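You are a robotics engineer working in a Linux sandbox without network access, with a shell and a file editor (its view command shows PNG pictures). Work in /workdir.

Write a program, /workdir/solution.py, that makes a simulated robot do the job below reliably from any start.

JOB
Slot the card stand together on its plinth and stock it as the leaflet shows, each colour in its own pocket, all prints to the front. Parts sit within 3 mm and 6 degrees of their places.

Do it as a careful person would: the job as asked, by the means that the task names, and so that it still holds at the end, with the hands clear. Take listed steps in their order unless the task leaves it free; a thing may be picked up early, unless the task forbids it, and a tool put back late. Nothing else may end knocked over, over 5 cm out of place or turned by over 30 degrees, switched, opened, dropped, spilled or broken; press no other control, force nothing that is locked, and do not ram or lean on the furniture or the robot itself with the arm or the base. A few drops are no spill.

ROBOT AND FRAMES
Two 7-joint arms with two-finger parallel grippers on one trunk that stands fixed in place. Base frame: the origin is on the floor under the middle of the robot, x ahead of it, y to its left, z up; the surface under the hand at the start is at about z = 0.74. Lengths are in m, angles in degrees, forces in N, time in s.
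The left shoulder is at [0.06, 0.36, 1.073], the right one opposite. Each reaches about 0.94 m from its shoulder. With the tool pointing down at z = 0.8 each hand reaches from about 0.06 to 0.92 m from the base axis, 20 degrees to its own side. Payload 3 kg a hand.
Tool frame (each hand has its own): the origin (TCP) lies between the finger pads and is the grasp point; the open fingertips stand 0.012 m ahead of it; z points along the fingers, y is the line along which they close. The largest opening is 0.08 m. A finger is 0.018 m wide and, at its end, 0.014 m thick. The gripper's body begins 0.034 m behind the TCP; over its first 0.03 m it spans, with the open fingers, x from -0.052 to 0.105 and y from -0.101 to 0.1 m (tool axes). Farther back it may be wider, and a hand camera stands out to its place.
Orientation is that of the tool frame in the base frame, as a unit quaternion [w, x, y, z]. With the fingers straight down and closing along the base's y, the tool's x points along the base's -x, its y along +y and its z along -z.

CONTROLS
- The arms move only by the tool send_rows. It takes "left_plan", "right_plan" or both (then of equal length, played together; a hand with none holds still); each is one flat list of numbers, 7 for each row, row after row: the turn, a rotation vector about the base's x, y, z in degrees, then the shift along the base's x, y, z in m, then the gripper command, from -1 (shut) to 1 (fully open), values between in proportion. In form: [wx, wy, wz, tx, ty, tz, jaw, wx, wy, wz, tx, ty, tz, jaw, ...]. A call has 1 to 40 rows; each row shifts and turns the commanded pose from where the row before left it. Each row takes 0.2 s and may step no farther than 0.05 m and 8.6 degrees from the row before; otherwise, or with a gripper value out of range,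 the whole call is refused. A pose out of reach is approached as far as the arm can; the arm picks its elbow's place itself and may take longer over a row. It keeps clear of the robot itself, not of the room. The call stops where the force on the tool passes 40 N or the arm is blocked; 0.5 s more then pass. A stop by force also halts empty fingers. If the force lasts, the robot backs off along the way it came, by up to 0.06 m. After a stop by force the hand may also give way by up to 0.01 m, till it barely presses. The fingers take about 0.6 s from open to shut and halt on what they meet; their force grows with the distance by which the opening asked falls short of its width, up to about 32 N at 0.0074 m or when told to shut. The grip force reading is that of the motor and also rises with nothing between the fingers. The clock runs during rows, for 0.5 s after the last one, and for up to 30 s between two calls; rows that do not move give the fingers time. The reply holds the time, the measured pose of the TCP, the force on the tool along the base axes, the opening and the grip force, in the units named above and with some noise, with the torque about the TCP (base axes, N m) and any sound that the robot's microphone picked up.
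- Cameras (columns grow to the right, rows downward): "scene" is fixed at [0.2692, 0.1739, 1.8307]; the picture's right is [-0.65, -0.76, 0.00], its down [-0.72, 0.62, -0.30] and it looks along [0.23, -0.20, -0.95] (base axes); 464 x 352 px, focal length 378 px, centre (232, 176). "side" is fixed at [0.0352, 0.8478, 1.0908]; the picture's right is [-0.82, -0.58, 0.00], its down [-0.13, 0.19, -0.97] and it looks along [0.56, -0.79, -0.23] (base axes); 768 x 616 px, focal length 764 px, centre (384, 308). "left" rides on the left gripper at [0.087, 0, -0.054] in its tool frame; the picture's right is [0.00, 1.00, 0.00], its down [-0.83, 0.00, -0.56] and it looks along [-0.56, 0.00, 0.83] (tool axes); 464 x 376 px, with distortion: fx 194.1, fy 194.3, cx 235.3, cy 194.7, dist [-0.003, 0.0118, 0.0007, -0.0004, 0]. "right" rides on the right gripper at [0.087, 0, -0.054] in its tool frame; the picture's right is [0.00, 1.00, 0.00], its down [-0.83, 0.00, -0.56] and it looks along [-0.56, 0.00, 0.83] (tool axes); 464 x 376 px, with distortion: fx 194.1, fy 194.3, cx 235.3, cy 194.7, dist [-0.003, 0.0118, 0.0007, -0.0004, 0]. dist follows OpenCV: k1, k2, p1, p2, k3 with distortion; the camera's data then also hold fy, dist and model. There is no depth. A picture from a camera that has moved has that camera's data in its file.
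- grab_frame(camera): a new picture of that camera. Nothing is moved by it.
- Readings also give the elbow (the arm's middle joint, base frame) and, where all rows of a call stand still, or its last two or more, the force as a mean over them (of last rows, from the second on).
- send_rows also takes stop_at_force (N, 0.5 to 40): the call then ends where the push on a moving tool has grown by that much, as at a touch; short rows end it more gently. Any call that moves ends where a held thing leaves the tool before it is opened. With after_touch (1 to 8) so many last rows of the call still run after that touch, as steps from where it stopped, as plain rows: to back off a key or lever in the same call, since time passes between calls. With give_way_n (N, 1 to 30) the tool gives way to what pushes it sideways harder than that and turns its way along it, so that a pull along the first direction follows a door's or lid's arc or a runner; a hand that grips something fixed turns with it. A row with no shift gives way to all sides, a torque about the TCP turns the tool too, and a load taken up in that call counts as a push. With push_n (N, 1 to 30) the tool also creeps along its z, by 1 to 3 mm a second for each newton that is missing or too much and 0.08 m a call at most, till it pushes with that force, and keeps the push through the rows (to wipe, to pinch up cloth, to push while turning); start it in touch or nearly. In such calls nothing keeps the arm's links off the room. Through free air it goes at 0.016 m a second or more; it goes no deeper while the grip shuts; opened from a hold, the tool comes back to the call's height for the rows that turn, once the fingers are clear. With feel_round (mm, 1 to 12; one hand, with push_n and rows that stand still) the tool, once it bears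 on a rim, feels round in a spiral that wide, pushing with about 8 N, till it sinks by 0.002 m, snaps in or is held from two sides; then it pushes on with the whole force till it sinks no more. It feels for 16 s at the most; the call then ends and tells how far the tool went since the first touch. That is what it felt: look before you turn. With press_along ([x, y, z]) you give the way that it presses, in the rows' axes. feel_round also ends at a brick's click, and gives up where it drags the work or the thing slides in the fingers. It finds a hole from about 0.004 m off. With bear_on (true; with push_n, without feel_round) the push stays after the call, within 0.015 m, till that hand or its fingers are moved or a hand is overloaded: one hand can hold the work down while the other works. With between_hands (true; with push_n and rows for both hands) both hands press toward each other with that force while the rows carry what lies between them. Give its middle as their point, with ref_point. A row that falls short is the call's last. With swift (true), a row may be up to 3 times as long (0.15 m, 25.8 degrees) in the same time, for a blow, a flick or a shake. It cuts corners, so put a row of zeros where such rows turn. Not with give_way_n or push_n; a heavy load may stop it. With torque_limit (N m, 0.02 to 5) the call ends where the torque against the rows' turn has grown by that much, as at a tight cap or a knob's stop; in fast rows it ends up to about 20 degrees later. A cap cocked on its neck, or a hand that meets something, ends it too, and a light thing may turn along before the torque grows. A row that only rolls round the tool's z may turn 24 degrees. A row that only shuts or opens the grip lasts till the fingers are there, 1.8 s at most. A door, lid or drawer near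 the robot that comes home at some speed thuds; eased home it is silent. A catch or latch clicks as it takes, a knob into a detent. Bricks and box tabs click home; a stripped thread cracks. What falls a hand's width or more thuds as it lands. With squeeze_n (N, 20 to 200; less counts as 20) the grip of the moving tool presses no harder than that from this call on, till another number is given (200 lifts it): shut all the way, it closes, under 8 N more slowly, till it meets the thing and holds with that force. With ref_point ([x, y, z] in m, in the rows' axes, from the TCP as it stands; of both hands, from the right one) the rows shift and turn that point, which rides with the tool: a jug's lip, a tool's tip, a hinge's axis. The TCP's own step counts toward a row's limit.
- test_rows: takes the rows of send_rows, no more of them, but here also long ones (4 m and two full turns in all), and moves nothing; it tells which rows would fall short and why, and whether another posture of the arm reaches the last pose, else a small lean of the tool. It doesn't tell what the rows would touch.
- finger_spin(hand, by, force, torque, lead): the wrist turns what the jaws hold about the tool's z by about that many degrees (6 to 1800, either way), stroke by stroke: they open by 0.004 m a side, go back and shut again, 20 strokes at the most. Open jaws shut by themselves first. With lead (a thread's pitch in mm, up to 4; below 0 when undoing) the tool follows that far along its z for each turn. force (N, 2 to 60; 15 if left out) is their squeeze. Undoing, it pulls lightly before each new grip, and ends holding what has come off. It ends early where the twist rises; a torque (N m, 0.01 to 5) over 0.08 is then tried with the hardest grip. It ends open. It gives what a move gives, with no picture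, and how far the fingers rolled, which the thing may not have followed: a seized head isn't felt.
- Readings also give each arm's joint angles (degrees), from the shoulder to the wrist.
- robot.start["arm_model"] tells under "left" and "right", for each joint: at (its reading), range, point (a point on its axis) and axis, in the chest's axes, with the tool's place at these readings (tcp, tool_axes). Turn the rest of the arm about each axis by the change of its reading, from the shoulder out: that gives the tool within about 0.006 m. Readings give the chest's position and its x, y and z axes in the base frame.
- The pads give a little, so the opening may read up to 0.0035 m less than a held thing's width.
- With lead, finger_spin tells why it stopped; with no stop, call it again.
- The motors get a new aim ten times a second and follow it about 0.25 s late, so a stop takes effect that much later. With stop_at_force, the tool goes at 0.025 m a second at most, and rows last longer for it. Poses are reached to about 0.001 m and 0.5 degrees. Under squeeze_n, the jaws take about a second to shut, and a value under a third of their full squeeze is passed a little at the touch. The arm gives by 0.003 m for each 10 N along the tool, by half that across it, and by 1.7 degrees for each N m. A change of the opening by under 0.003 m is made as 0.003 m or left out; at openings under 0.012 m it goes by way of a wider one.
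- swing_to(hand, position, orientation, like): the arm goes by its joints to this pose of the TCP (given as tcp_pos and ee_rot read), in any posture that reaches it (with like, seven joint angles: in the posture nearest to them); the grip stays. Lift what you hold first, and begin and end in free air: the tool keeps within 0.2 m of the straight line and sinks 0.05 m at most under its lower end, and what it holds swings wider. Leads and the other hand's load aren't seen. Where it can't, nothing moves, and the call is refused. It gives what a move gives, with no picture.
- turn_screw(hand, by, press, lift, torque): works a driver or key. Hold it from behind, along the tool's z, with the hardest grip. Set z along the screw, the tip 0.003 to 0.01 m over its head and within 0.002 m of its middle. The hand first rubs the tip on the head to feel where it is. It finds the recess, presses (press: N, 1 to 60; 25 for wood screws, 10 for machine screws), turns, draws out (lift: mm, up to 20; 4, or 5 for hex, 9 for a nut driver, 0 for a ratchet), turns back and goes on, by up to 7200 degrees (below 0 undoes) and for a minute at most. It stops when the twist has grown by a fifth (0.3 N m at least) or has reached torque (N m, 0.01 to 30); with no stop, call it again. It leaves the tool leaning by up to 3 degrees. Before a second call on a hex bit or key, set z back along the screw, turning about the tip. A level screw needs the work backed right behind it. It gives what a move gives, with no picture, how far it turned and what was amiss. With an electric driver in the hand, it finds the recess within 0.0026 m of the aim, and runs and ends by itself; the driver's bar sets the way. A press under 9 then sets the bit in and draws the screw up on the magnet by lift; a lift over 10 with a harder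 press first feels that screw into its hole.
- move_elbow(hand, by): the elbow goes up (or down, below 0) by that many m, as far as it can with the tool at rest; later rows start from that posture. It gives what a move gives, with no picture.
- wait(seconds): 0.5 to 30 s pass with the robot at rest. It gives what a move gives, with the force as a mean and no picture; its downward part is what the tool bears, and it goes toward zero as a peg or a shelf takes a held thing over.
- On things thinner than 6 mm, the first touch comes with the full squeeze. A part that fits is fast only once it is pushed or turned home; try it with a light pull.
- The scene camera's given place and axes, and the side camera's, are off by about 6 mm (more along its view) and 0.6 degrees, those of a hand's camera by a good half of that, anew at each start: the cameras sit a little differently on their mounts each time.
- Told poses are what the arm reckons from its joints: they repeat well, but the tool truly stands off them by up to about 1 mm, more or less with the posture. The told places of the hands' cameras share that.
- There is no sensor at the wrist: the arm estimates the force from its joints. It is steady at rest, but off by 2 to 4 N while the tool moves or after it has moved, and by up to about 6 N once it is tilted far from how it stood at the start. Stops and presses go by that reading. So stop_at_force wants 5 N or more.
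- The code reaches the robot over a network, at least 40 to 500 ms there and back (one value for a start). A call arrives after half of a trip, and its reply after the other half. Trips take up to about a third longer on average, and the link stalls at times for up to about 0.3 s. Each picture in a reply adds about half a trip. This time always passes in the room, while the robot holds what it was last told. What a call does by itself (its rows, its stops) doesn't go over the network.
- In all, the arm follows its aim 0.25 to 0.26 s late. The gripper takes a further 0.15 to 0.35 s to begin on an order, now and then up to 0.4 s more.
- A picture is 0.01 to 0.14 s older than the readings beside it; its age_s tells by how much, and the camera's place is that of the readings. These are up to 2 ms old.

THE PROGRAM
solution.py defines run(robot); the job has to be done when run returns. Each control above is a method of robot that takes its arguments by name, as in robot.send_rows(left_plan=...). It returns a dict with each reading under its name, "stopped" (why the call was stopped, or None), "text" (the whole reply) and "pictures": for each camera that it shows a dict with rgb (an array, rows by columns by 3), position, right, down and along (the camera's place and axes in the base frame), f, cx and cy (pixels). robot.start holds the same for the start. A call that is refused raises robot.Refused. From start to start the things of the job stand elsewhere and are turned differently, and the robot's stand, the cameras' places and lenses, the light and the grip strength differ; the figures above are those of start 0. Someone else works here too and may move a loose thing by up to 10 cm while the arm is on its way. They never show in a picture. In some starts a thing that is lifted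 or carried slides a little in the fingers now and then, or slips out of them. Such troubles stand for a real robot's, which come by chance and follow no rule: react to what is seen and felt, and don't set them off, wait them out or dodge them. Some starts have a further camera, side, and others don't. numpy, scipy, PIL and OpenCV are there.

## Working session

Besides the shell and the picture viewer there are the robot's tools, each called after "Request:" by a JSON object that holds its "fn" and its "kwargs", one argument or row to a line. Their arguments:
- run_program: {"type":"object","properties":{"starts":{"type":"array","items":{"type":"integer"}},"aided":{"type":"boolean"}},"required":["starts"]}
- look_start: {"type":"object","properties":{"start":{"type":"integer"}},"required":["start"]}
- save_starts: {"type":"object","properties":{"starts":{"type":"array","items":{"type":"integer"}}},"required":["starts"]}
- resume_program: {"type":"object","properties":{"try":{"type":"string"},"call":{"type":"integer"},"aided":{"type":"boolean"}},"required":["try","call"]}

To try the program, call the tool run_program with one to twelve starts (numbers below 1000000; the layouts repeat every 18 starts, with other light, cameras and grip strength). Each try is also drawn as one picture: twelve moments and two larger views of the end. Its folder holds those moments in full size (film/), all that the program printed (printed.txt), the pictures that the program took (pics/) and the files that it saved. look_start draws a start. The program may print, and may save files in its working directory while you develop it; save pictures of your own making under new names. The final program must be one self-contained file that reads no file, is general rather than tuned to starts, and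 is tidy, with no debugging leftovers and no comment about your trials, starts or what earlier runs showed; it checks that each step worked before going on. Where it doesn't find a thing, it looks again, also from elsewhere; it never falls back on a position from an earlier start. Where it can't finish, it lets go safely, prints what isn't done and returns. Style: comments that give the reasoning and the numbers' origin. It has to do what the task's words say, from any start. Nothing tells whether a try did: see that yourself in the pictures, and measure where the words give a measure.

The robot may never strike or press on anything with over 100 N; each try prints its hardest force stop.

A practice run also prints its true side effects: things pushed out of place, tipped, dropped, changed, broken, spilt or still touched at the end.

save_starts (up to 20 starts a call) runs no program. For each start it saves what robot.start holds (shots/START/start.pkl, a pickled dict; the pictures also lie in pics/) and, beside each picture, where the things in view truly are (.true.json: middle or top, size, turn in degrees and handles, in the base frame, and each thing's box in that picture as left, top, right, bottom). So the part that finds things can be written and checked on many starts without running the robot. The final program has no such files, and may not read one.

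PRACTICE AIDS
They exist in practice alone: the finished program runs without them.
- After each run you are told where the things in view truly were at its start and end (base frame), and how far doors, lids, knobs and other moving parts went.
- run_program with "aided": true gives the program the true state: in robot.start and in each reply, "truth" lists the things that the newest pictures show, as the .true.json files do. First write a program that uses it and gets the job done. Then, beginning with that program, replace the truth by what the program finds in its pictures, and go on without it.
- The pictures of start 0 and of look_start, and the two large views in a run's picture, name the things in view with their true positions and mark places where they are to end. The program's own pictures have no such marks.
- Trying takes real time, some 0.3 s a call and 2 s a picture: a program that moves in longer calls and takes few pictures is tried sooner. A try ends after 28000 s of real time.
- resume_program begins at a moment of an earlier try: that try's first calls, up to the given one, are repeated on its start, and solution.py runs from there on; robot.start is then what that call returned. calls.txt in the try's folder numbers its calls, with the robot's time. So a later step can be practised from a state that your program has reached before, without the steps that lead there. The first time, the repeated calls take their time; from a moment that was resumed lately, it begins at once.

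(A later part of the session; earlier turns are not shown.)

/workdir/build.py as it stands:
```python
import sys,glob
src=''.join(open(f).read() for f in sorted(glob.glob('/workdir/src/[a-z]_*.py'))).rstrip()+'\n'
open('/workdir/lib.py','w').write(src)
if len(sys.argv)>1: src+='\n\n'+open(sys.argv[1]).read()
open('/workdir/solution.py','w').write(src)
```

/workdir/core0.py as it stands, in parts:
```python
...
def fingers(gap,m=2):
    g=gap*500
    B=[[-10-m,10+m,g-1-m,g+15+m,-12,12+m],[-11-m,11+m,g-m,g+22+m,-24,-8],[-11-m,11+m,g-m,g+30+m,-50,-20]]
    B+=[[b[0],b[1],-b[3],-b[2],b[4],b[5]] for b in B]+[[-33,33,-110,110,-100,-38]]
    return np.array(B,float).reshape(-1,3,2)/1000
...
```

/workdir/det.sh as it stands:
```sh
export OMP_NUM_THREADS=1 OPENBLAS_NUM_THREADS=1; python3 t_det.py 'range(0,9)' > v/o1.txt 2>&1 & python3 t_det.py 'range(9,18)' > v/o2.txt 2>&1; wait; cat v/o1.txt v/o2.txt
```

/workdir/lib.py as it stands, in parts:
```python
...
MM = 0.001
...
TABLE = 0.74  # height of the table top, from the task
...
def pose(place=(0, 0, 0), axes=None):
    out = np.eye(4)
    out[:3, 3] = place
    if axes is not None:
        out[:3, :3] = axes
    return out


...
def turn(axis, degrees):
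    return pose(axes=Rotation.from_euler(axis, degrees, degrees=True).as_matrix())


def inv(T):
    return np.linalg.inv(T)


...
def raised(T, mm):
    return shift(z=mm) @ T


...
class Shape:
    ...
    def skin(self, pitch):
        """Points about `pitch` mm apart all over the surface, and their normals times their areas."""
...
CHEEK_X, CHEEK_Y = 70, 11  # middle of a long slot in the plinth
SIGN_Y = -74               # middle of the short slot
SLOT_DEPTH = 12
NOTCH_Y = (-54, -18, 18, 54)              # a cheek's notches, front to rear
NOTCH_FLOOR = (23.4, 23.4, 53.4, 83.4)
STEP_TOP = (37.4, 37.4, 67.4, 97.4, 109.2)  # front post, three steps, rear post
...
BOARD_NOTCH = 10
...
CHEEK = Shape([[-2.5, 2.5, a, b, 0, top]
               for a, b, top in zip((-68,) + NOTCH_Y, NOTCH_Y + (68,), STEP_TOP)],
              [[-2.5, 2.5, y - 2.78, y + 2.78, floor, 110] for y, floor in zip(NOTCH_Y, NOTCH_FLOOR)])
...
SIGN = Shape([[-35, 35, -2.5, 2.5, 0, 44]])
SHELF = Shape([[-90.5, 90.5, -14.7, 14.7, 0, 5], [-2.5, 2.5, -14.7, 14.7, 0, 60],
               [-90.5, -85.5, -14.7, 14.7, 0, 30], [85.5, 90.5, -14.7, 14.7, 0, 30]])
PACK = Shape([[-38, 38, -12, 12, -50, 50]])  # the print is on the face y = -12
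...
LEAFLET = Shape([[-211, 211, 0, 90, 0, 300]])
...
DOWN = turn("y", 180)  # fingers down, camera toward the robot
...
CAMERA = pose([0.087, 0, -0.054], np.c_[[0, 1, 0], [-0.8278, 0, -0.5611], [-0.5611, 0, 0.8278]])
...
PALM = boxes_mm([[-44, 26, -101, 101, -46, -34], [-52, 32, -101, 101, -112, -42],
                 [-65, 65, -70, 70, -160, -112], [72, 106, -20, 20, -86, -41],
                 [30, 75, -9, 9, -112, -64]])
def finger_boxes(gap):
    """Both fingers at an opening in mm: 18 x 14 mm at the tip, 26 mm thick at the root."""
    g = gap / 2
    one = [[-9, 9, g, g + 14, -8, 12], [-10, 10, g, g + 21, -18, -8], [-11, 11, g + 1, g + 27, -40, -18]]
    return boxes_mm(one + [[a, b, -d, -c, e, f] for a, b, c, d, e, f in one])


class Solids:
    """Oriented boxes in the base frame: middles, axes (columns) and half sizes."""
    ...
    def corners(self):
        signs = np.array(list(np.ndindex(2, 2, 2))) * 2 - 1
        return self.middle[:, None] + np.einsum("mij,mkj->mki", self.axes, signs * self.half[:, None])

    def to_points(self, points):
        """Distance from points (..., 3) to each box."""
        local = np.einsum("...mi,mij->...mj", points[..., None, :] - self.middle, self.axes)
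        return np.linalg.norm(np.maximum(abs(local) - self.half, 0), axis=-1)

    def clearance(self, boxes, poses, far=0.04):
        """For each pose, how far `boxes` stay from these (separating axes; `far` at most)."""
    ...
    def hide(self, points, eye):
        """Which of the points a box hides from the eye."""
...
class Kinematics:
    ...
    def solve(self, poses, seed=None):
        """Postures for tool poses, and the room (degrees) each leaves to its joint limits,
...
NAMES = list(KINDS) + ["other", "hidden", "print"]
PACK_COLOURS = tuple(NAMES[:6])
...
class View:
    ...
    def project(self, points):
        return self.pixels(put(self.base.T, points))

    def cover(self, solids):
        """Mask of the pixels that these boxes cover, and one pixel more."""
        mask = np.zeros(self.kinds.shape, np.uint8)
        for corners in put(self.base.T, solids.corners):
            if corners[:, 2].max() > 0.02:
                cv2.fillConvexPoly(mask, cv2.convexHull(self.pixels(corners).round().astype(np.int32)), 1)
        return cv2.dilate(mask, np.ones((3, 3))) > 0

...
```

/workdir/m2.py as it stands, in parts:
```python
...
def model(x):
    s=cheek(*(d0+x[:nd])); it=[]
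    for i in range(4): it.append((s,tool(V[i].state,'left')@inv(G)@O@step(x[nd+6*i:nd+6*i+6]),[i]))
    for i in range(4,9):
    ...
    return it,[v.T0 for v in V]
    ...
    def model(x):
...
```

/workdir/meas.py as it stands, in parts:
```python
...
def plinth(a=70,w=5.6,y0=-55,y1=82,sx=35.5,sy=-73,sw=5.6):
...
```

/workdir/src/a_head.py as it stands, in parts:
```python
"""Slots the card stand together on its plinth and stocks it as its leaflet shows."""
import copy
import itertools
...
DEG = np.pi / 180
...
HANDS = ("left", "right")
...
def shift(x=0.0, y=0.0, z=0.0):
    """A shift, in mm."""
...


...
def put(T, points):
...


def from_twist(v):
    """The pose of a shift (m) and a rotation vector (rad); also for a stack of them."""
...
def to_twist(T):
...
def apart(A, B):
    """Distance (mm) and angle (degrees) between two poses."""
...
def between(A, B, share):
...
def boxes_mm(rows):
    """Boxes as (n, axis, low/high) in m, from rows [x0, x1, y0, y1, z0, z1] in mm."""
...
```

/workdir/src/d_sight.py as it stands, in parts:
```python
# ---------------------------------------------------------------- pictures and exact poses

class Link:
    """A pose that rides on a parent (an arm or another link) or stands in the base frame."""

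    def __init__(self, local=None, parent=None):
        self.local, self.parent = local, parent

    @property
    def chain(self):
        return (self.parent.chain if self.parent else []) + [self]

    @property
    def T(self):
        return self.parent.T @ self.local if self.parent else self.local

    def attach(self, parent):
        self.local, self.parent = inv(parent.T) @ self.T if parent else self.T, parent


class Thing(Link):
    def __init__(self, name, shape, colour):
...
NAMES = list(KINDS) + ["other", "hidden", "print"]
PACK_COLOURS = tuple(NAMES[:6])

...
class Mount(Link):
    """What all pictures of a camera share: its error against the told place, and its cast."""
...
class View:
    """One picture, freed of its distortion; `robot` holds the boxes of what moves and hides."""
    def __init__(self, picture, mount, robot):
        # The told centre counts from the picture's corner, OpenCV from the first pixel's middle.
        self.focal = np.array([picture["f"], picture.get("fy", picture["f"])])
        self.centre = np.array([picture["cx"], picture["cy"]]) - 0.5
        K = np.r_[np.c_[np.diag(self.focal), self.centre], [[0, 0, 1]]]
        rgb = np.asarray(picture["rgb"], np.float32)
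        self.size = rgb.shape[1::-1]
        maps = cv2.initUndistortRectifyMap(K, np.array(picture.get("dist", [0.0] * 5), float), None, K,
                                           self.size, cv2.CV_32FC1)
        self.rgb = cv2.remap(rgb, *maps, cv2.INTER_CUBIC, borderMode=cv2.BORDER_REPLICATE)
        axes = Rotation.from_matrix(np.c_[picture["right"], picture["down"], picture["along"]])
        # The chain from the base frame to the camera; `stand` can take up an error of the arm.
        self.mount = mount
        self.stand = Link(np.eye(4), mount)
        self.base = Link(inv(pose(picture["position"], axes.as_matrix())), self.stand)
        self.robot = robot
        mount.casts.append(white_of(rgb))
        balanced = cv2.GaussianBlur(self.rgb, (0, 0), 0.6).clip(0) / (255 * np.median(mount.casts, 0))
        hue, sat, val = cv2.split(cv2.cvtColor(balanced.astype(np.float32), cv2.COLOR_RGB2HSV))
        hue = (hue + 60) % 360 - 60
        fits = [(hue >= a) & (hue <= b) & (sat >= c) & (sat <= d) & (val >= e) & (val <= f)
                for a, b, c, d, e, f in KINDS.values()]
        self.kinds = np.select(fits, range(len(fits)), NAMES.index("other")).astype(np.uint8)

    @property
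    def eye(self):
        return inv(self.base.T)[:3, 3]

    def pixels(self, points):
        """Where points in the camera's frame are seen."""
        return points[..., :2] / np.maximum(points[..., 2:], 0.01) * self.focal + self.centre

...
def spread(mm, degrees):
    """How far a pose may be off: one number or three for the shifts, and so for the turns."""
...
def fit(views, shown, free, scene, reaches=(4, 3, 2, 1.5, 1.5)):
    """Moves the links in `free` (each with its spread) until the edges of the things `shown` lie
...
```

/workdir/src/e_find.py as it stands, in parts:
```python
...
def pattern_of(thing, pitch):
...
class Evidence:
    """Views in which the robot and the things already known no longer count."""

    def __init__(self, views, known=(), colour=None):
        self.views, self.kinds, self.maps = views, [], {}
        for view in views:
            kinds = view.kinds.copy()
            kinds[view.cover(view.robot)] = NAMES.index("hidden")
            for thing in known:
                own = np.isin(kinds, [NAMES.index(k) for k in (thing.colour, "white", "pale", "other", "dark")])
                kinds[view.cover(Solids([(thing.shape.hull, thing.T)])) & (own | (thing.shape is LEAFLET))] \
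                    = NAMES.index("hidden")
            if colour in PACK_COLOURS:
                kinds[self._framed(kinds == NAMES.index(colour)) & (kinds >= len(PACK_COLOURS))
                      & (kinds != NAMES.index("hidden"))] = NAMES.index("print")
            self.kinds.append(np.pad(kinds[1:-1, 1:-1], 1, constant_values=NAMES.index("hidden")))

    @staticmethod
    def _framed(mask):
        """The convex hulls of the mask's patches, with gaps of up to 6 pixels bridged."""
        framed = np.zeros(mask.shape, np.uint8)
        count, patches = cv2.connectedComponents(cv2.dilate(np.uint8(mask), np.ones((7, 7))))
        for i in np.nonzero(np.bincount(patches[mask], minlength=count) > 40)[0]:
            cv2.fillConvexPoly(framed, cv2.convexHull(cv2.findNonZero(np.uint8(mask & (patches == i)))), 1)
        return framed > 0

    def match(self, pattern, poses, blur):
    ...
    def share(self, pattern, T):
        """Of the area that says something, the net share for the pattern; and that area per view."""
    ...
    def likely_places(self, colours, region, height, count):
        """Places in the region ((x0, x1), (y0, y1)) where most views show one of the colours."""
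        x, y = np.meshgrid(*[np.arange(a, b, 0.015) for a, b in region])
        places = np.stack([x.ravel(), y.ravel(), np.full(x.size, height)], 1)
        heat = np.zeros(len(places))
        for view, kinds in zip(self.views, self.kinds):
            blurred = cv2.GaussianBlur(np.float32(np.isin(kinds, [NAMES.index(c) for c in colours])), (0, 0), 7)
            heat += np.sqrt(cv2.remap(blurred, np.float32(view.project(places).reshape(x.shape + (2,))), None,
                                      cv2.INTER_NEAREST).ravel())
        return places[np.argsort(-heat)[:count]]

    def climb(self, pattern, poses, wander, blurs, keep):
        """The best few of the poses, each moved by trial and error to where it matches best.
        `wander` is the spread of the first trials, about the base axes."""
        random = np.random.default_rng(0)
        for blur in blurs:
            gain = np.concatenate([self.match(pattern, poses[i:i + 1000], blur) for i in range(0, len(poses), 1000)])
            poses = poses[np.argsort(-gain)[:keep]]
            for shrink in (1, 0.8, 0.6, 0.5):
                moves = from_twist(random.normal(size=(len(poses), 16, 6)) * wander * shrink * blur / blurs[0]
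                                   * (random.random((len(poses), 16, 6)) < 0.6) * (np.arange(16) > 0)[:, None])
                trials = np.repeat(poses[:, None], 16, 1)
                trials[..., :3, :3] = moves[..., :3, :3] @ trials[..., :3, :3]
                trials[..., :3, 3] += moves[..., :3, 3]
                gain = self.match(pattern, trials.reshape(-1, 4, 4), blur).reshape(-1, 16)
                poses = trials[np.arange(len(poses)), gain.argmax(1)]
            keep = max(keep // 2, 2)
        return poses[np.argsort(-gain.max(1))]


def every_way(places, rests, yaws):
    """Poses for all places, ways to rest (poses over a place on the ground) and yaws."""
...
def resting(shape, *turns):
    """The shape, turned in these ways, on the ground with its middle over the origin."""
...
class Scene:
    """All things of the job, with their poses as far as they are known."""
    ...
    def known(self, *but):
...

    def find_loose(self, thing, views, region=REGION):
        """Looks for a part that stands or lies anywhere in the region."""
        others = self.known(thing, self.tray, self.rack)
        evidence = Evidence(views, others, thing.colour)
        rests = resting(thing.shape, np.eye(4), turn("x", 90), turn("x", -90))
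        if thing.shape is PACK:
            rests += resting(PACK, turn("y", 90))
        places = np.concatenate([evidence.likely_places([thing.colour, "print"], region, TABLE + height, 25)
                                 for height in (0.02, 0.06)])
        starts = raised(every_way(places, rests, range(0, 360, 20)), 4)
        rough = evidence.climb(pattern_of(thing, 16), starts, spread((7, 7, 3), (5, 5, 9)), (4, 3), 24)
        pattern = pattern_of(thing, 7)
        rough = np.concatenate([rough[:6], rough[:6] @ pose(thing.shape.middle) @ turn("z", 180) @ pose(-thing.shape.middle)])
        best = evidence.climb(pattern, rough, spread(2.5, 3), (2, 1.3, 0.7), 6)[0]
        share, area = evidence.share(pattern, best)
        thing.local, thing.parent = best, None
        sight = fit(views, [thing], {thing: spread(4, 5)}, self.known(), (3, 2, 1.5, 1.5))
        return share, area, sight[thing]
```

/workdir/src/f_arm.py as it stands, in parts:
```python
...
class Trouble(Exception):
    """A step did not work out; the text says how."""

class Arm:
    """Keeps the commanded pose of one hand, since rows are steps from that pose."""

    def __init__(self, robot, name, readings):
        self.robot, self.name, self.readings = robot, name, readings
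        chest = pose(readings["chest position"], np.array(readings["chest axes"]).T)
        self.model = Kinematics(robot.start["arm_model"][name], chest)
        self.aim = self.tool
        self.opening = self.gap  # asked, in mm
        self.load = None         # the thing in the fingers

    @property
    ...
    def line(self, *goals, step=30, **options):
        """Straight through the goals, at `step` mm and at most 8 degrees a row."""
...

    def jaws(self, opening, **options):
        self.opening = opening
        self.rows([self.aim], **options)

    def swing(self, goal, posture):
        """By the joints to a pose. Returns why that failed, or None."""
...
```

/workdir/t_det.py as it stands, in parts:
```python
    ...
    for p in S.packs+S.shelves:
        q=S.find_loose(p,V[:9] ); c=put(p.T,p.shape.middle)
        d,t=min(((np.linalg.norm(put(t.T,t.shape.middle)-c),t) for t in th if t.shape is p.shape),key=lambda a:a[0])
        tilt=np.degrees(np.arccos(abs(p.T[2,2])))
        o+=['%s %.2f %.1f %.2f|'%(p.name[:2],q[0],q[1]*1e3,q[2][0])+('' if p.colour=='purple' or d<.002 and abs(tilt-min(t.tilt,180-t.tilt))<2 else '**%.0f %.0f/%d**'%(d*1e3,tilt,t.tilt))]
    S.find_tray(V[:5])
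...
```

View /workdir/v/a.png

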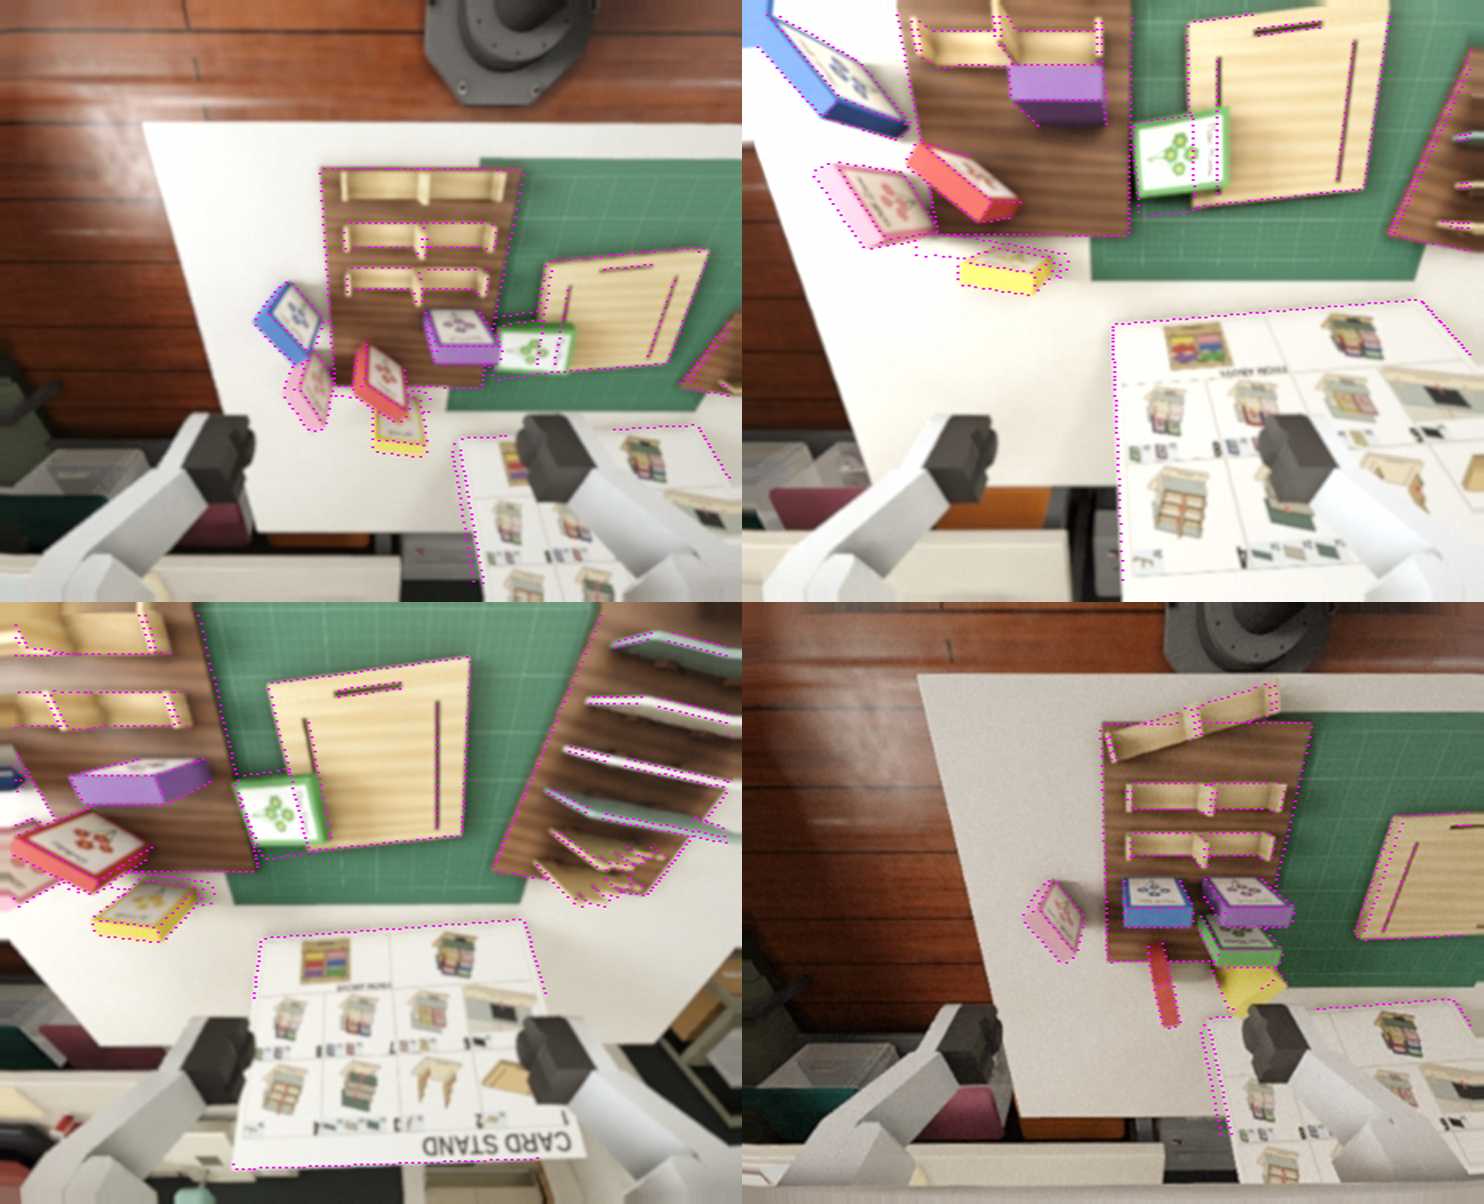

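```bash
cd /workdir && python3 - <<'E'
p='src/e_find.py'; s=open(p).read()
a=s.index('            for thing in known:'); b=s.index('            self.kinds.append(np.pad(')
s=s[:a]+'''            if colour in PACK_COLOURS:
                kinds[self._framed(kinds == NAMES.index(colour)) & (kinds >= len(PACK_COLOURS))
                      & (kinds != NAMES.index("hidden"))] = NAMES.index("print")
            for thing in known:
                own = np.isin(kinds, [NAMES.index(k) for k in (thing.colour, "white", "pale", "other", "dark")])
                kinds[view.cover(Solids([(thing.shape.hull, thing.T)])) & (own | (thing.shape is LEAFLET))] \\
                    = NAMES.index("hidden")
'''+s[b:]
s=s.replace('''            if colour in PACK_COLOURS:
                kinds[self._framed(kinds == NAMES.index(colour)) & (kinds >= len(PACK_COLOURS))
                      & (kinds != NAMES.index("hidden"))] = NAMES.index("print")
            for thing in known:
                own = np.isin(kinds, [NAMES.index(k) for k in (thing.colour, "white", "pale", "other", "dark")])
                kinds[view.cover(Solids([(thing.shape.hull, thing.T)])) & (own | (thing.shape is LEAFLET))] \\
                    = NAMES.index("hidden")
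''','''            kinds[view.cover([thing for thing in known if thing.shape is LEAFLET])
                  & (kinds != NAMES.index(colour or "hidden"))] = HIDDEN
''') if False else s
a=s.index('        heat = np.zeros(len(places))'); b=s.index('    def climb(')
s=s[:a]+'''        heat, sights = np.zeros(len(places)), np.full(len(places), 1.5)  # one view alone proves little
        for view, kinds in zip(self.views, self.kinds):
            masks = np.stack([np.isin(kinds, [NAMES.index(c) for c in colours]), kinds != NAMES.index("hidden")], 2)
            found = cv2.remap(cv2.GaussianBlur(np.float32(masks), (0, 0), 7),
                              np.float32(view.project(places).reshape(x.shape + (2,))), None, cv2.INTER_NEAREST)
            heat += np.sqrt(found[..., 0].ravel())
            sights += found[..., 1].ravel()
        return places[np.argsort(-heat / sights)[:count]]

'''+s[b:]
s=s.replace('def climb(self, pattern, poses, wander, blurs, keep):','def climb(self, pattern, poses, wander, blurs, keep, loose=None):')
s=s.replace('''        `wander` is the spread of the first trials, about the base axes."""''','''        `wander` is the spread of the first trials, about the base axes. A `loose` shape rests
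        with its lowest corner between the table and the plinth's top."""''')
s=s.replace('''                trials[..., :3, 3] += moves[..., :3, 3]
''','''                trials[..., :3, 3] += moves[..., :3, 3]
                if loose:
                    foot = (trials[..., 2, :3] @ loose.corners.T).min(-1) + trials[..., 2, 3] - TABLE
                    trials[..., 2, 3] += np.clip(foot, 0, 16 * MM) - foot
''')
s=s.replace("(4, 3), 24)","(4, 3), 24, thing.shape)").replace("(2, 1.3, 0.7), 6)[0]","(2, 1.3, 0.7), 6, thing.shape)[0]")
s=s.replace("TABLE + height, 25)","TABLE + height, 35)")
open(p,'w').write(s)
E
python3 build.py; sed -i "s/o+=\['%s %.2f %.1f %.2f|'%(p.name\[:2\],q\[0\],q\[1\]\*1e3,q\[2\]\[0\])+('' if p.colour=='purple' or d<.002 and/o+=[('%s %.2f %.1f %.2f|'%(p.name[:2],q[0],q[1]*1e3,q[2][0]) if min(q[0],q[2][0])<.7 else p.name[:2])+('' if p.colour=='purple' or d<.004 and/" t_det.py; bash det.sh
```

```text
    0 pi re ye gr 0.94 4.1 0.62|**167 90/0** bl pu sh sh sh**5 12/19** [ 0.49 -0.31] 6.1
    1 pi re ye gr bl pu sh sh sh 0.75 1.3 0.28|**972 69/0** [ 0.49 -0.36] 6.0
    2 pi 0.48 1.4 0.80| re ye gr 0.91 3.3 0.57|**169 89/0** bl pu sh sh sh [ 0.59 -0.31] 5.4
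    3 pi re ye gr bl 0.89 1.4 0.69| pu sh sh sh**2 5/0** [ 0.44 -0.31] 5.7
    4 pi re ye gr 0.95 5.4 0.50|**151 82/0** bl pu sh sh sh [ 0.45 -0.32] 5.7
    5 pi re ye gr 0.93 3.2 0.52|**151 89/0** bl pu sh sh sh 0.97 1.9 0.65|**4 4/0** [ 0.44 -0.26] 5.8
    6 pi re ye 0.66 2.0 0.88| gr 0.93 3.9 0.48|**171 85/9** bl pu sh sh sh [ 0.54 -0.26] 5.9
    7 pi re ye gr 0.96 3.8 0.59|**201 87/0** bl pu sh**4 2/0** sh sh [ 0.44 -0.31] 5.8
    8 pi re ye gr 0.95 3.2 0.63|**112 87/0** bl pu sh sh sh**2 2/0** [ 0.44 -0.26] 5.7
    9 pi re ye gr 0.95 4.9 0.61|**253 89/0** bl pu sh sh sh**7 2/0** [ 0.49 -0.26] 6.2
    10 pi re ye gr 0.81 4.1 0.26|**89 90/0** bl pu sh sh sh [ 0.49 -0.21] 6.2
    11 pi re ye gr bl pu sh sh sh [ 0.49 -0.21] 5.8
    12 pi 0.59 2.1 0.74| re ye gr bl pu sh sh sh [ 0.54 -0.31] 5.8
    13 pi re ye gr 0.92 2.9 0.62|**179 90/0** bl pu sh sh sh [ 0.49 -0.21] 5.6
    14 pi re ye gr 0.96 4.9 0.45|**216 85/0** bl pu sh sh sh [ 0.59 -0.21] 5.5
    15 pi re ye gr 0.97 5.6 0.31|**245 79/0** bl pu sh sh sh [ 0.49 -0.31] 5.7
    16 pi re ye gr 0.94 3.1 0.58|**162 89/0** bl pu sh sh sh [ 0.44 -0.31] 5.5
    17 pi re ye gr 0.94 3.7 0.60|**183 90/0** bl pu sh sh sh [ 0.44 -0.31] 5.5
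```

```bash
cd /workdir && python3 - <<'E'
p='src/d_sight.py'; s=open(p).read()
s=s.replace('''NAMES.index("other")).astype(np.uint8)
''','''NAMES.index("other")).astype(np.uint8)
        # Where the mat meets wood, the blur mixes a thin line of the green pack's hue.
        mat, wood = [cv2.dilate(np.uint8(self.shows(*names)), np.ones((5, 5))) > 0
                     for names in (("mat", "teal"), ("wood", "pale", "brown"))]
        self.kinds[self.shows("green") & mat & wood] = NAMES.index("other")

    def shows(self, *names):
        return np.isin(self.kinds, [NAMES.index(name) for name in names])
''')
open(p,'w').write(s)
p='src/e_find.py'; s=open(p).read()
a=s.index('            if colour in PACK_COLOURS:'); b=s.index('            self.kinds.append(np.pad(')
s=s[:a]+'''            for thing in known:
                own = view.shows(thing.colour, "white", "pale", "other", "dark") | (thing.shape is LEAFLET)
                kinds[view.cover(Solids([(thing.shape.hull, thing.T)])) & own & ~view.shows(*colours)] = HIDDEN
'''+s[b:]
a=s.index('    def __init__(self, views, known=(), colour=None):'); b=s.index('    @staticmethod\n    def _framed')
s=s[:a]+'''    def __init__(self, views, known=(), colour=None):
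        self.views, self.kinds, self.maps = views, [], {}
        for view in views:
            kinds, robot = view.kinds.copy(), view.cover(view.robot)
            for thing in known:
                own = view.shows(thing.colour, "white", "pale", "other", "dark") | (thing.shape is LEAFLET)
                kinds[view.cover(Solids([(thing.shape.hull, thing.T)])) & own] = HIDDEN
            if colour in PACK_COLOURS:
                framed = self._framed((kinds == NAMES.index(colour)) & ~robot)
                kinds[framed & ~view.shows(*PACK_COLOURS, "mat")] = NAMES.index("print")
            kinds[robot] = HIDDEN
            self.kinds.append(kinds)

'''+s[b:]
s=s.replace('kinds != NAMES.index("hidden")','kinds != HIDDEN')
a=s.index('    def find_loose(')
s=s[:a]+'''    def find_loose(self, thing, views, region=REGION):
        """Looks for a part that stands or lies anywhere in the region; says whether it is there."""
        others, middle = self.known(thing, self.tray, self.rack), pose(thing.shape.middle)
        rests = resting(thing.shape, np.eye(4), turn("x", 90), turn("x", -90))
        if thing.shape is PACK:
            rests += resting(PACK, turn("y", 90))
        coarse, fine = pattern_of(thing, 16), pattern_of(thing, 7)
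        before = thing.local, thing.parent
        for _ in range(3):
            evidence = Evidence(views, others, thing.colour)
            places = np.concatenate([evidence.likely_places([thing.colour, "print"], region, TABLE + height, 35)
                                     for height in (0.02, 0.06)])
            starts = raised(every_way(places, rests, range(0, 360, 20)), 4)
            rough = evidence.climb(coarse, starts, spread((7, 7, 3), (5, 5, 9)), (4, 3), 24, thing.shape)[:6]
            both_ways = np.concatenate([rough, rough @ middle @ turn("z", 180) @ inv(middle)])
            best = evidence.climb(fine, both_ways, spread(2.5, 3), (2, 1.3, 0.7), 6, thing.shape)[0]
            thing.local, thing.parent = best, None
            edges, count = fit(views, [thing], {thing: spread(4, 5)}, self.known(), (3, 2, 1.5, 1.5))[thing]
            # True finds have over 0.55 of their area and of their edges, false ones under 0.4.
            if evidence.share(fine, thing.T)[0] > 0.4 and edges > 0.5 and count > 25:
                return True
            others.append(copy.copy(thing))  # something else of that colour: look past it
        thing.local, thing.parent = before
        return False


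'''
open(p,'w').write(s)
p='src/d_sight.py'; s=open(p).read()
s=s.replace('PACK_COLOURS = ','HIDDEN = NAMES.index("hidden")\nPACK_COLOURS = ')
open(p,'w').write(s)
p='t_det.py'; s=open(p).read()
s=s.replace("q=S.find_loose(p,V[:9] ); c=","""ok=S.find_loose(p,V[:9])
        if not ok: o+=[p.name+' MISSING']; continue
        q=(1,0,(1,)); c=""")
open(p,'w').write(s)
E
python3 build.py; bash det.sh
```

```text
    0 pi re ye gr bl pu sh sh sh**9 4/19** [ 0.49 -0.31] 5.6
    1 pi re ye gr bl pu sh sh sh [ 0.49 -0.36] 6.0
    2 pi re ye gr bl pu sh sh sh [ 0.59 -0.31] 5.1
    3 pi re ye gr bl pu sh sh sh**2 5/0** [ 0.44 -0.31] 6.0
    4 pi re ye gr bl pu sh sh sh [ 0.45 -0.32] 6.1
    5 pi re ye gr bl pu sh sh sh**1 5/0** [ 0.44 -0.26] 6.2
    6 pi re ye gr bl pu sh sh sh [ 0.54 -0.26] 6.2
    7 pi re ye gr bl pu sh sh sh [ 0.44 -0.31] 6.0
    8 pi re ye gr bl pu sh sh sh**3 4/0** [ 0.44 -0.26] 6.2
    9 pi re ye gr bl pu sh sh sh**7 2/0** [ 0.49 -0.26] 5.6
    10 pi re ye gr bl pu sh sh sh [ 0.49 -0.21] 5.7
    11 pi re ye gr bl pu sh sh sh [ 0.49 -0.21] 5.8
    12 pi re ye gr bl pu sh sh sh [ 0.54 -0.31] 6.0
    13 pi re ye gr bl pu sh sh sh [ 0.49 -0.21] 6.2
    14 pi re ye gr bl pu sh sh sh [ 0.59 -0.21] 6.3
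    15 pi re ye gr bl pu sh sh sh [ 0.49 -0.31] 6.0
    16 pi re ye gr bl pu sh sh sh [ 0.44 -0.31] 5.9
    17 pi re ye gr bl pu sh sh sh [ 0.44 -0.31] 6.0
```

```bash
cd /workdir
python3 - <<'E'
p='src/f_arm.py'; s=open(p).read()
s=s.replace('''class Arm:
    """Keeps the commanded pose of one hand, since rows are steps from that pose."""
''','''class Arm(Link):
    """Keeps the commanded pose of one hand, since rows are steps from that pose."""

    parent = None
''')
s=s.replace('''        self.load = None         # the thing in the fingers
''','''        self.mount = Mount()
''')
s=s.replace('''    @property
    def joints(self):''','''    local = tool

    @property
    def joints(self):''')
s=s.replace('''    def jaws(self''','''    def arrive(self, goal, tries=4):
        """Onto a pose to about 0.2 mm. The joints stick by up to 0.7 mm, but alike each time if
        they come the same way; so the tool comes in from above and aside, and allows for its miss."""
        aim = goal
        for _ in range(tries):
            wide = turn("z", 0.8) @ raised(aim, 10) @ turn("z", 2)
            why = self.rows([between(self.aim, wide, 0.5), wide, between(wide, raised(aim, 4), 0.7),
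                             raised(aim, 4), raised(aim, 2), aim])
            miss = to_twist(inv(goal) @ self.tool)
            if why or (np.linalg.norm((goal[:3, :3] @ miss[:3])[:2]) < 0.2 * MM and max(abs(miss[3:])) < 0.15 * DEG):
                return why
            aim = self.aim @ from_twist(-miss)
        return None

    def jaws(self''')
open(p,'w').write(s)
E
cat > src/g_cell.py <<'E'
# ---------------------------------------------------------------- moving and looking with both arms

TABLE_BOX = boxes_mm([[-500, 2000, -2000, 2000, 0, TABLE / MM]])
OWN_PALM = boxes_mm([[-44, 30, -101, 101, -60, -32]])  # what a hand's camera sees of its palm


def hand_boxes(gap):
    return np.r_[PALM, finger_boxes(gap)]


def back(T, mm):
    """The tool drawn back along its fingers."""
    return T @ shift(z=-mm)


def viewing(point, yaw, tilt, distance):
    """The tool pose whose camera has the point 12 degrees off its axis, clear of the fingers."""
    tool = turn("z", yaw) @ turn("y", tilt) @ DOWN
    sight = (tool @ CAMERA @ turn("x", 12))[:3, 2]
    return pose(point - sight * distance - put(tool, CAMERA[:3, 3])) @ tool


class Cell:
    """The robot in its scene."""

    def __init__(self, robot):
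        self.robot, self.readings, self.scene = robot, dict(robot.start), Scene()
        self.left, self.right = self.arms = [Arm(robot, name, self.readings) for name in HANDS]

    def other(self, arm):
        return self.left if arm is self.right else self.right

    def load(self, arm):
        return next((thing for thing in self.scene.things if thing.parent is arm), None)

    def obstacles(self, *but):
        """The table and the things on it. Until they are found, the things count as a block as
        high as the leaflet, the tallest of them."""
        standing = [thing for thing in self.scene.known(*but) if thing.parent not in self.arms]
        unknown = 0 if self.scene.leaflet in standing else 270
        return Solids([(TABLE_BOX, shift(z=unknown))] + [(thing.shape.boxes, thing.T) for thing in standing])

    def room_to_things(self, arm, postures, obstacles):
        """How far (mm) the arm, its hand and its load stay from the obstacles."""
        tools, load = arm.model.chain(postures)[0], self.load(arm)
        balls, radii = arm.model.balls(postures)
        room = np.minimum(obstacles.clearance(hand_boxes(arm.gap), tools),
                          (obstacles.to_points(balls).min(2) - radii).min(1))
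        return (np.minimum(room, obstacles.clearance(load.shape.hull, tools @ load.local)) if load else room) / MM

    def room_between(self, arm, postures, other_posture):
        """How far (mm) the arm in each posture stays from the other arm in one posture."""
        other, load = self.other(arm), self.load(arm)
        tools, other_tool = arm.model.chain(postures)[0], other.model.chain(other_posture)[0][0]
        balls, radii = arm.model.balls(postures)
        other_balls = other.model.balls(other_posture)[0][0]
        other_hand = Solids([(hand_boxes(80), other_tool)] + [
            (thing.shape.hull, other_tool @ thing.local) for thing in self.scene.things if thing.parent is other])
        seen_from_tool = np.einsum("nji,nbj->nbi", tools[:, :3, :3], other_balls - tools[:, None, :3, 3])
        rooms = [(np.linalg.norm(balls[:, :, None] - other_balls, axis=3) - radii[:, None] - radii).min((1, 2)),
                 (other_hand.to_points(balls).min(2) - radii).min(1),
                 (Solids([(hand_boxes(80), np.eye(4))]).to_points(seen_from_tool).min(2) - radii).min(1),
                 other_hand.clearance(hand_boxes(80), tools)]
        if load:
            rooms.append(other_hand.clearance(load.shape.hull, tools @ load.local))
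        return np.min(rooms, 0) / MM

    def _route(self, arm, goal, posture):
        """Up, across by the joints, and down again, as low as is clear: two postures, or None."""
        lifts = np.array([0, 25, 55, 90, 130, 180, 240])
        obstacles, other_posture, ends = self.obstacles(), self.other(arm).joints, []
        for T, seed in ((arm.aim, arm.joints), (goal, posture)):
            postures, reach = arm.model.solve([raised(T, lift) for lift in lifts], seed)
            free = (reach > 0) & ((self.room_between(arm, postures, other_posture) > 8) | (lifts == 0))
            ends.append(postures[:np.argmin(np.r_[free, False])])
        for i, j in sorted(np.ndindex(len(ends[0]), len(ends[1])), key=lambda ij: sum(lifts[list(ij)])):
            shares = np.linspace(0, 1, int(abs(ends[0][i] - ends[1][j]).max() / (2 * DEG)) + 5)
            path = ends[0][i] + (ends[1][j] - ends[0][i]) * shares[:, None]
            # The joints lag unevenly at speed, so the way needs more room than its ends.
            tcp = arm.model.chain(path)[0][:, :3, 3]
            away = np.linalg.norm(tcp[:, None] - tcp[[0, -1]], axis=2).min(1) / MM
            needed = np.minimum(8 + away / 4, 25)
            if ((self.room_to_things(arm, path, obstacles) > needed).all()
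                    and (self.room_between(arm, path, other_posture) > needed).all()):
                return raised(arm.aim, lifts[i]), path, raised(goal, lifts[j])
        return None

    def _swing(self, arm, path, goal):
        """swing_to keeps to the direct way only if that strays little, so long ways are halved."""
        tools = arm.model.chain(path)[0]
        tcp, half = tools[:, :3, 3], len(path) // 2
        stray = np.linalg.norm(tcp - np.linspace(tcp[0], tcp[-1], len(tcp)), axis=1).max()
        if len(path) > 8 and (stray > 0.12 or tcp[:, 2].min() < tcp[[0, -1], 2].min() - 0.03):
            return self._swing(arm, path[:half + 1], tools[half]) or self._swing(arm, path[half:], goal)
        return arm.swing(goal, path[-1])

    def travel(self, arm, goal):
        """Through free air to a pose; the other arm makes way if it must."""
        postures, reach = arm.model.solve(goal)
        if reach[0] < 0:
            raise Trouble(f"the {arm.name} hand does not reach there")
        route = self._route(arm, goal, postures[0])
        if not route and not self.is_parked(self.other(arm)) and apart(goal, self.parking(arm))[0] > 1:
            self.park(self.other(arm))
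            route = self._route(arm, goal, postures[0])
        if not route and apart(goal, self.ready(arm))[0] > 1 and apart(arm.aim, self.ready(arm))[0] > 5:
            self.travel(arm, self.ready(arm))
            route = self._route(arm, goal, postures[0])
        if not route:
            raise Trouble(f"no free way for the {arm.name} hand")
        up, path, above = route
        why = (apart(arm.aim, up)[0] > 1 and arm.line(up, step=40)) or self._swing(arm, path, above) \
            or (apart(above, goal)[0] > 1 and arm.line(goal, step=40))
        if why:
            raise Trouble(f"the {arm.name} arm was stopped on its way ({why})")

    @staticmethod
    def ready(arm):
        return pose([0.45, 0.36 * arm.model.side, 1.1]) @ DOWN

    @staticmethod
    def parking(arm):
        return pose([0.34, 0.56 * arm.model.side, 1.1]) @ DOWN

    def is_parked(self, arm):
        return apart(arm.tool, self.parking(arm))[0] < 20

    def park(self, arm):
        if not self.is_parked(arm):
            self.travel(arm, self.parking(arm))

    def shoot(self, arm):
        """A picture from a hand's camera."""
        other, wider = self.other(arm), np.array([-2, 2]) * MM
        balls, radii = other.model.balls(other.joints)
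        robot = Solids([(np.r_[OWN_PALM, finger_boxes(arm.gap) + wider], arm.tool),
                        (hand_boxes(other.gap) + 1.5 * wider, other.tool)]
                       + [(np.tile([-0.8 * r, 0.8 * r], (1, 3, 1)), pose(p)) for p, r in zip(balls[0], radii)])
        return View(self.robot.grab_frame(camera=arm.name)["pictures"][arm.name], arm.mount, robot)

    def viewpoint(self, arm, points, distance, merit=None, beside=None):
        """The best tool pose to see the points from, or None. `merit` rates the directions from
        them to the camera, and `beside` lists postures that the other arm is going to take."""
        middle = points.mean(0)
        tools = np.array([viewing(middle, yaw, tilt, distance + more) for yaw in range(-120, 121, 20)
                          for tilt in (15, 0, -15, -30) for more in (0, 0.04, 0.08, 0.13)])
        postures, reach = arm.model.solve(tools)
        tools, postures, reach = tools[reach > 8], postures[reach > 8], reach[reach > 8]
        if not len(tools):
            return None
        obstacles, other = self.obstacles(), self.other(arm)
        free = self.room_to_things(arm, postures, obstacles) > 20
        for posture in [] if beside is None else beside:
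            free &= self.room_between(arm, postures, posture) > 25
        hiding = [obstacles] + [Solids([(hand_boxes(30), T)]) for T in
                                ([] if beside is None else other.model.chain(beside[0])[0])]
        scores = np.full(len(tools), -np.inf)
        for i in np.nonzero(free)[0]:
            sight = put(tools[i], CAMERA[:3, 3]) - middle
            seen = ~np.any([solids.hide(points, middle + sight) for solids in hiding], 0)
            effort = abs(postures[i] - arm.joints).max() / np.pi + max(0, 25 - reach[i]) / 50
            scores[i] = (2 * seen.mean() - 5 * np.linalg.norm(sight) - 0.4 * effort
                         + (merit(sight / np.linalg.norm(sight)) if merit else 0))
        return tools[scores.argmax()] if free.any() else None

    def look_at(self, arm, points, distance, merit=None):
        tool = self.viewpoint(arm, points, distance, merit)
        if tool is None:
            raise Trouble(f"the {arm.name} camera cannot get a view")
        self.travel(arm, tool)
        return self.shoot(arm)

    def look_round(self, arm, points, distance, count):
        """Several views, from directions as far apart as the arm allows."""
        views, sights = [], []
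        for _ in range(count):
            views.append(self.look_at(arm, points, distance,
                                      lambda d: 1.5 * min([np.linalg.norm(d - s) for s in sights] + [0.9])))
            sights.append((views[-1].eye - points.mean(0)) / np.linalg.norm(views[-1].eye - points.mean(0)))
        return views


def outline(thing, T=None):
    """Points just off a thing's surface, to judge how much of it a camera would see."""
    points, normals = thing.shape.skin(45)
    return put(thing.T if T is None else T, points + np.sign(normals) * MM)


E
cat > src/h_plan.py <<'E'
# ---------------------------------------------------------------- choosing grasps

Grasp = collections.namedtuple("Grasp", "T width cost")  # the tool in the part's frame; mm
Move = collections.namedtuple("Move", "cost arm grasp goal opening release")


@functools.lru_cache(maxsize=None)
def grasps_for(shape):
    """Ways to hold a part. The fingers close along its x or y axis, and lean about that axis.
    The pads reach 12 mm past the TCP, so a TCP level with an edge still has 12 mm of hold."""
    top = shape.high[2] / MM
    if shape is CHEEK:  # by the third step, the nearest to its middle that the palm allows
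        ways = [("x", 5, (0, 36, STEP_TOP[3] - depth), 0, -depth / 20) for depth in (12, 7)]
    elif shape is SIGN:  # by its ends, as a hand round its faces would foul the boards
        ways = [("x", 70, (0, 0, top - depth), lean, abs(lean) / 60 - depth / 20)
                for depth in (10, 6, 2) for lean in (0, 15, -15, 25, -25, 35, -35, 45, -45)]
    elif shape is SHELF:  # by its divider
        ways = [("x", 5, (0, 0, top - depth), lean, abs(lean) / 60 - depth / 20)
                for depth in (12, 7, 2) for lean in (0, 12, -12, 22, -22, 32, -32)]
    elif shape is PACK:  # by its faces, or else across its 76 mm, which the jaws just clear
        ways = [("y", 24, (x, 0, z), lean, abs(x) / 60 + max(abs(z) - 38, 0) / 25)
                for x in (0, 14, -14, 28, -28) for z in (49.5, 44, 37, 25, 0, -25, -37)
                for lean in range(-165, 181, 15)]
        ways += [("x", 76, (0, y, z), lean, 1 + abs(y) / 12 + abs(z) / 80)
                 for y in (0, 5, -5, 9, -9) for z in (40, 25, 0, -25, -40) for lean in range(-165, 181, 15)]
    else:
        ways = [("y", 5, (0, 0, top - depth), 0, -depth / 20) for depth in (11, 7, 4, 1, -1)]
    grasps = [Grasp(shift(*point) @ turn(axis, lean) @ turn("z", flip + 90 * (axis == "x")) @ DOWN, width, cost)
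              for axis, width, point, lean, cost in ways for flip in (0, 180)]
    room = Solids([(shape.boxes, np.eye(4))]).clearance(PALM, [grasp.T for grasp in grasps])
    return [grasp for grasp, mm in zip(grasps, room / MM) if mm > 4]


def rate(arm, tools, widths, obstacles, plays):
    """For tool poses round a part: a cost (infinite if the hand cannot come, open and lift there)
    and the best opening, which exceeds the part's width by one of the `plays`."""
    costs, openings = np.full(len(tools), np.inf), np.zeros(len(tools))
    steep = -tools[:, 2, 2] > np.cos(63 * DEG)
    for width, play in itertools.product(np.unique(widths), plays):
        opening, some = min(width + play, 80), np.nonzero(steep & (widths == width))[0]
        room = np.full(len(some), 40.0)
        for stage in (lambda T: T, lambda T: back(T, 18), lambda T: back(T, 45), lambda T: raised(T, 30)):
            if len(some):
                room = np.minimum(room, obstacles.clearance(hand_boxes(opening), stage(tools[some]), 0.012) / MM)
                some, room = some[room > 1], room[room > 1]
        cost = 3 / room + 3 / (opening - width)
        better = cost < costs[some]
        costs[some[better]], openings[some[better]] = cost[better], opening
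    some = np.nonzero(costs < np.inf)[0]
    if len(some):
        postures, reach = arm.model.solve(tools[some])
        for stage in (back(tools[some], 50), raised(tools[some], 60)):
            reach = np.minimum(reach, arm.model.solve(stage, postures)[1])
        balls, radii = arm.model.balls(postures)
        free = (reach > 3) & ((obstacles.to_points(balls).min(2) - radii).min(1) > 0.01)
        costs[some] += np.where(free, 6 / np.maximum(reach, 3) + 1.5 * (1 + tools[some, 2, 2]), np.inf)
    return costs, openings


def moves(arm, thing, start, goals, obstacles, extra=0):
    """The moves of a part from `start` to one of the goals in one grasp, the best first."""
    grasps = grasps_for(thing.shape)
    holds, widths = np.array([g.T for g in grasps]), np.array([g.width for g in grasps])
    goals = np.asarray(goals)
    suits = (-(goals[:, None, 2, :3] * holds[:, :3, 2]).sum(2) > np.cos(63 * DEG)).any(0)
    costs, openings = np.full(len(grasps), np.inf), np.zeros(len(grasps))
    costs[suits], openings[suits] = rate(arm, start @ holds[suits], widths[suits], obstacles, (18, 10, 6))
    costs += [g.cost for g in grasps]
    best = [i for i in np.argsort(costs)[:max(3000 // len(goals), 24)] if costs[i] < np.inf]
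    if not best:
        return []
    pairs = np.array(list(itertools.product(best, range(len(goals)))))
    more, releases = rate(arm, goals[pairs[:, 1]] @ holds[pairs[:, 0]], widths[pairs[:, 0]], obstacles, (10, 6))
    total = costs[pairs[:, 0]] + more + np.broadcast_to(extra, len(goals))[pairs[:, 1]]
    return [Move(total[k], arm, grasps[pairs[k, 0]], goals[pairs[k, 1]], openings[pairs[k, 0]], releases[k])
            for k in np.argsort(total)[:200] if total[k] < np.inf]


def seats(scene):
    """Where the flat parts and the shelves belong, in the plinth's frame and in the leaflet's
    order, and then the six pockets."""
    level = [z - SLOT_DEPTH for z in STEP_TOP[1:4]]
    rows = [CHEEK_Y + (a + b) / 2 for a, b in zip(NOTCH_Y, NOTCH_Y[1:])]
    return ([shift(x, CHEEK_Y, -SLOT_DEPTH) for x in (CHEEK_X, -CHEEK_X)]
            + [shift(0, CHEEK_Y + y, floor - BOARD_NOTCH - SLOT_DEPTH) for y, floor in zip(NOTCH_Y, NOTCH_FLOOR)]
            + [shift(0, y, z) for y, z in zip(rows, level)] + [shift(0, SIGN_Y, -SLOT_DEPTH)]
            + [shift(x, y, z + 55) for y, z in zip(rows, level) for x in (-44, 44)])


E
sed -i 's/^import copy$/import collections\nimport copy\nimport functools/' src/a_head.py; sed -i 's/^def seats(scene):/def seats():/' src/h_plan.py; python3 build.py
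cat >> off.py <<'E'
class Fake:
    class Refused(Exception): pass
    def __init__(s,n): s.start=load(n)
def fake_cell(s):
    C=Cell(Fake(s)); P=pickle.load(open(f'/workdir/data/s{s}.pkl','rb'))
    for t in C.scene.things: t.local=P.get(t.name)
    return C
E
cat > t.py <<'E'
from off import *
import time
print(len(grasps_for(PACK)))
for s in range(18):
    C=fake_cell(s); S=C.scene; t0=time.time(); o=[s]
    for p in S.packs:
        if abs(p.T[2,2])>.9 and p.T[2,2]<0: p.local=p.local@turn('y',180)
    parts=S.cheeks+S.boards+sorted(S.shelves,key=lambda t:t.T[0,3])+[S.sign]+[S.packs[i] for i in (0,2,4,1,3,5)]
    for t,seat in zip(parts,seats()):
        arm=C.left if t in S.racked else C.right; G=S.plinth.T@seat
        M=moves(arm,t,t.T,[G]+([G@turn('z',180)] if t in S.boards+S.shelves else []),C.obstacles(t))
        if M:
            m=M[0]; T=m.goal@m.grasp.T; o+=['%s:%.1f/%d/%d'%(t.name[:2],m.cost,np.degrees(np.arccos(-T[2,2])),t.shape.high[2]*1e3-m.grasp.T[2,3]*1e3+.01)]
        else: o+=[t.name[:2]+':--']
        t.local=G
    print(*o,round(time.time()-t0,1))
E
python3 t.py
```

```text
1084
0 ch:0.9/0/23 ch:0.6/0/23 bo:2.2/0/0 bo:1.0/0/11 bo:1.0/0/11 bo:0.7/0/11 sh:3.8/31/12 sh:1.6/0/12 sh:2.2/11/7 pr:3.2/34/10 pi:2.5/0/0 ye:3.2/0/0 bl:1.5/0/6 re:1.4/0/6 gr:1.8/0/0 pu:1.5/0/6 3.8
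1 ch:0.9/0/23 ch:0.6/0/23 bo:2.0/0/0 bo:0.9/0/11 bo:1.0/0/11 bo:0.7/0/11 sh:2.6/12/7 sh:1.6/0/12 sh:2.3/12/7 pr:-- pi:-- ye:3.3/0/0 bl:1.5/0/6 re:2.0/0/6 gr:1.9/0/0 pu:1.5/0/6 3.3Traceback (most recent call last):
  File "/workdir/t.py", line 11, in <module>
    M=moves(arm,t,t.T,[G]+([G@turn('z',180)] if t in S.boards+S.shelves else []),C.obstacles(t))
  File "/workdir/lib.py", line 1188, in moves
    costs[suits], openings[suits] = rate(arm, start @ holds[suits], widths[suits], obstacles, (18, 10, 6))
                                              ~~~~~~^~~~~~~~~~~~~~
ValueError: matmul: Input operand 0 does not have enough dimensions (has 0, gufunc core with signature (n?,k),(k,m?)->(n?,m?) requires 1)
```

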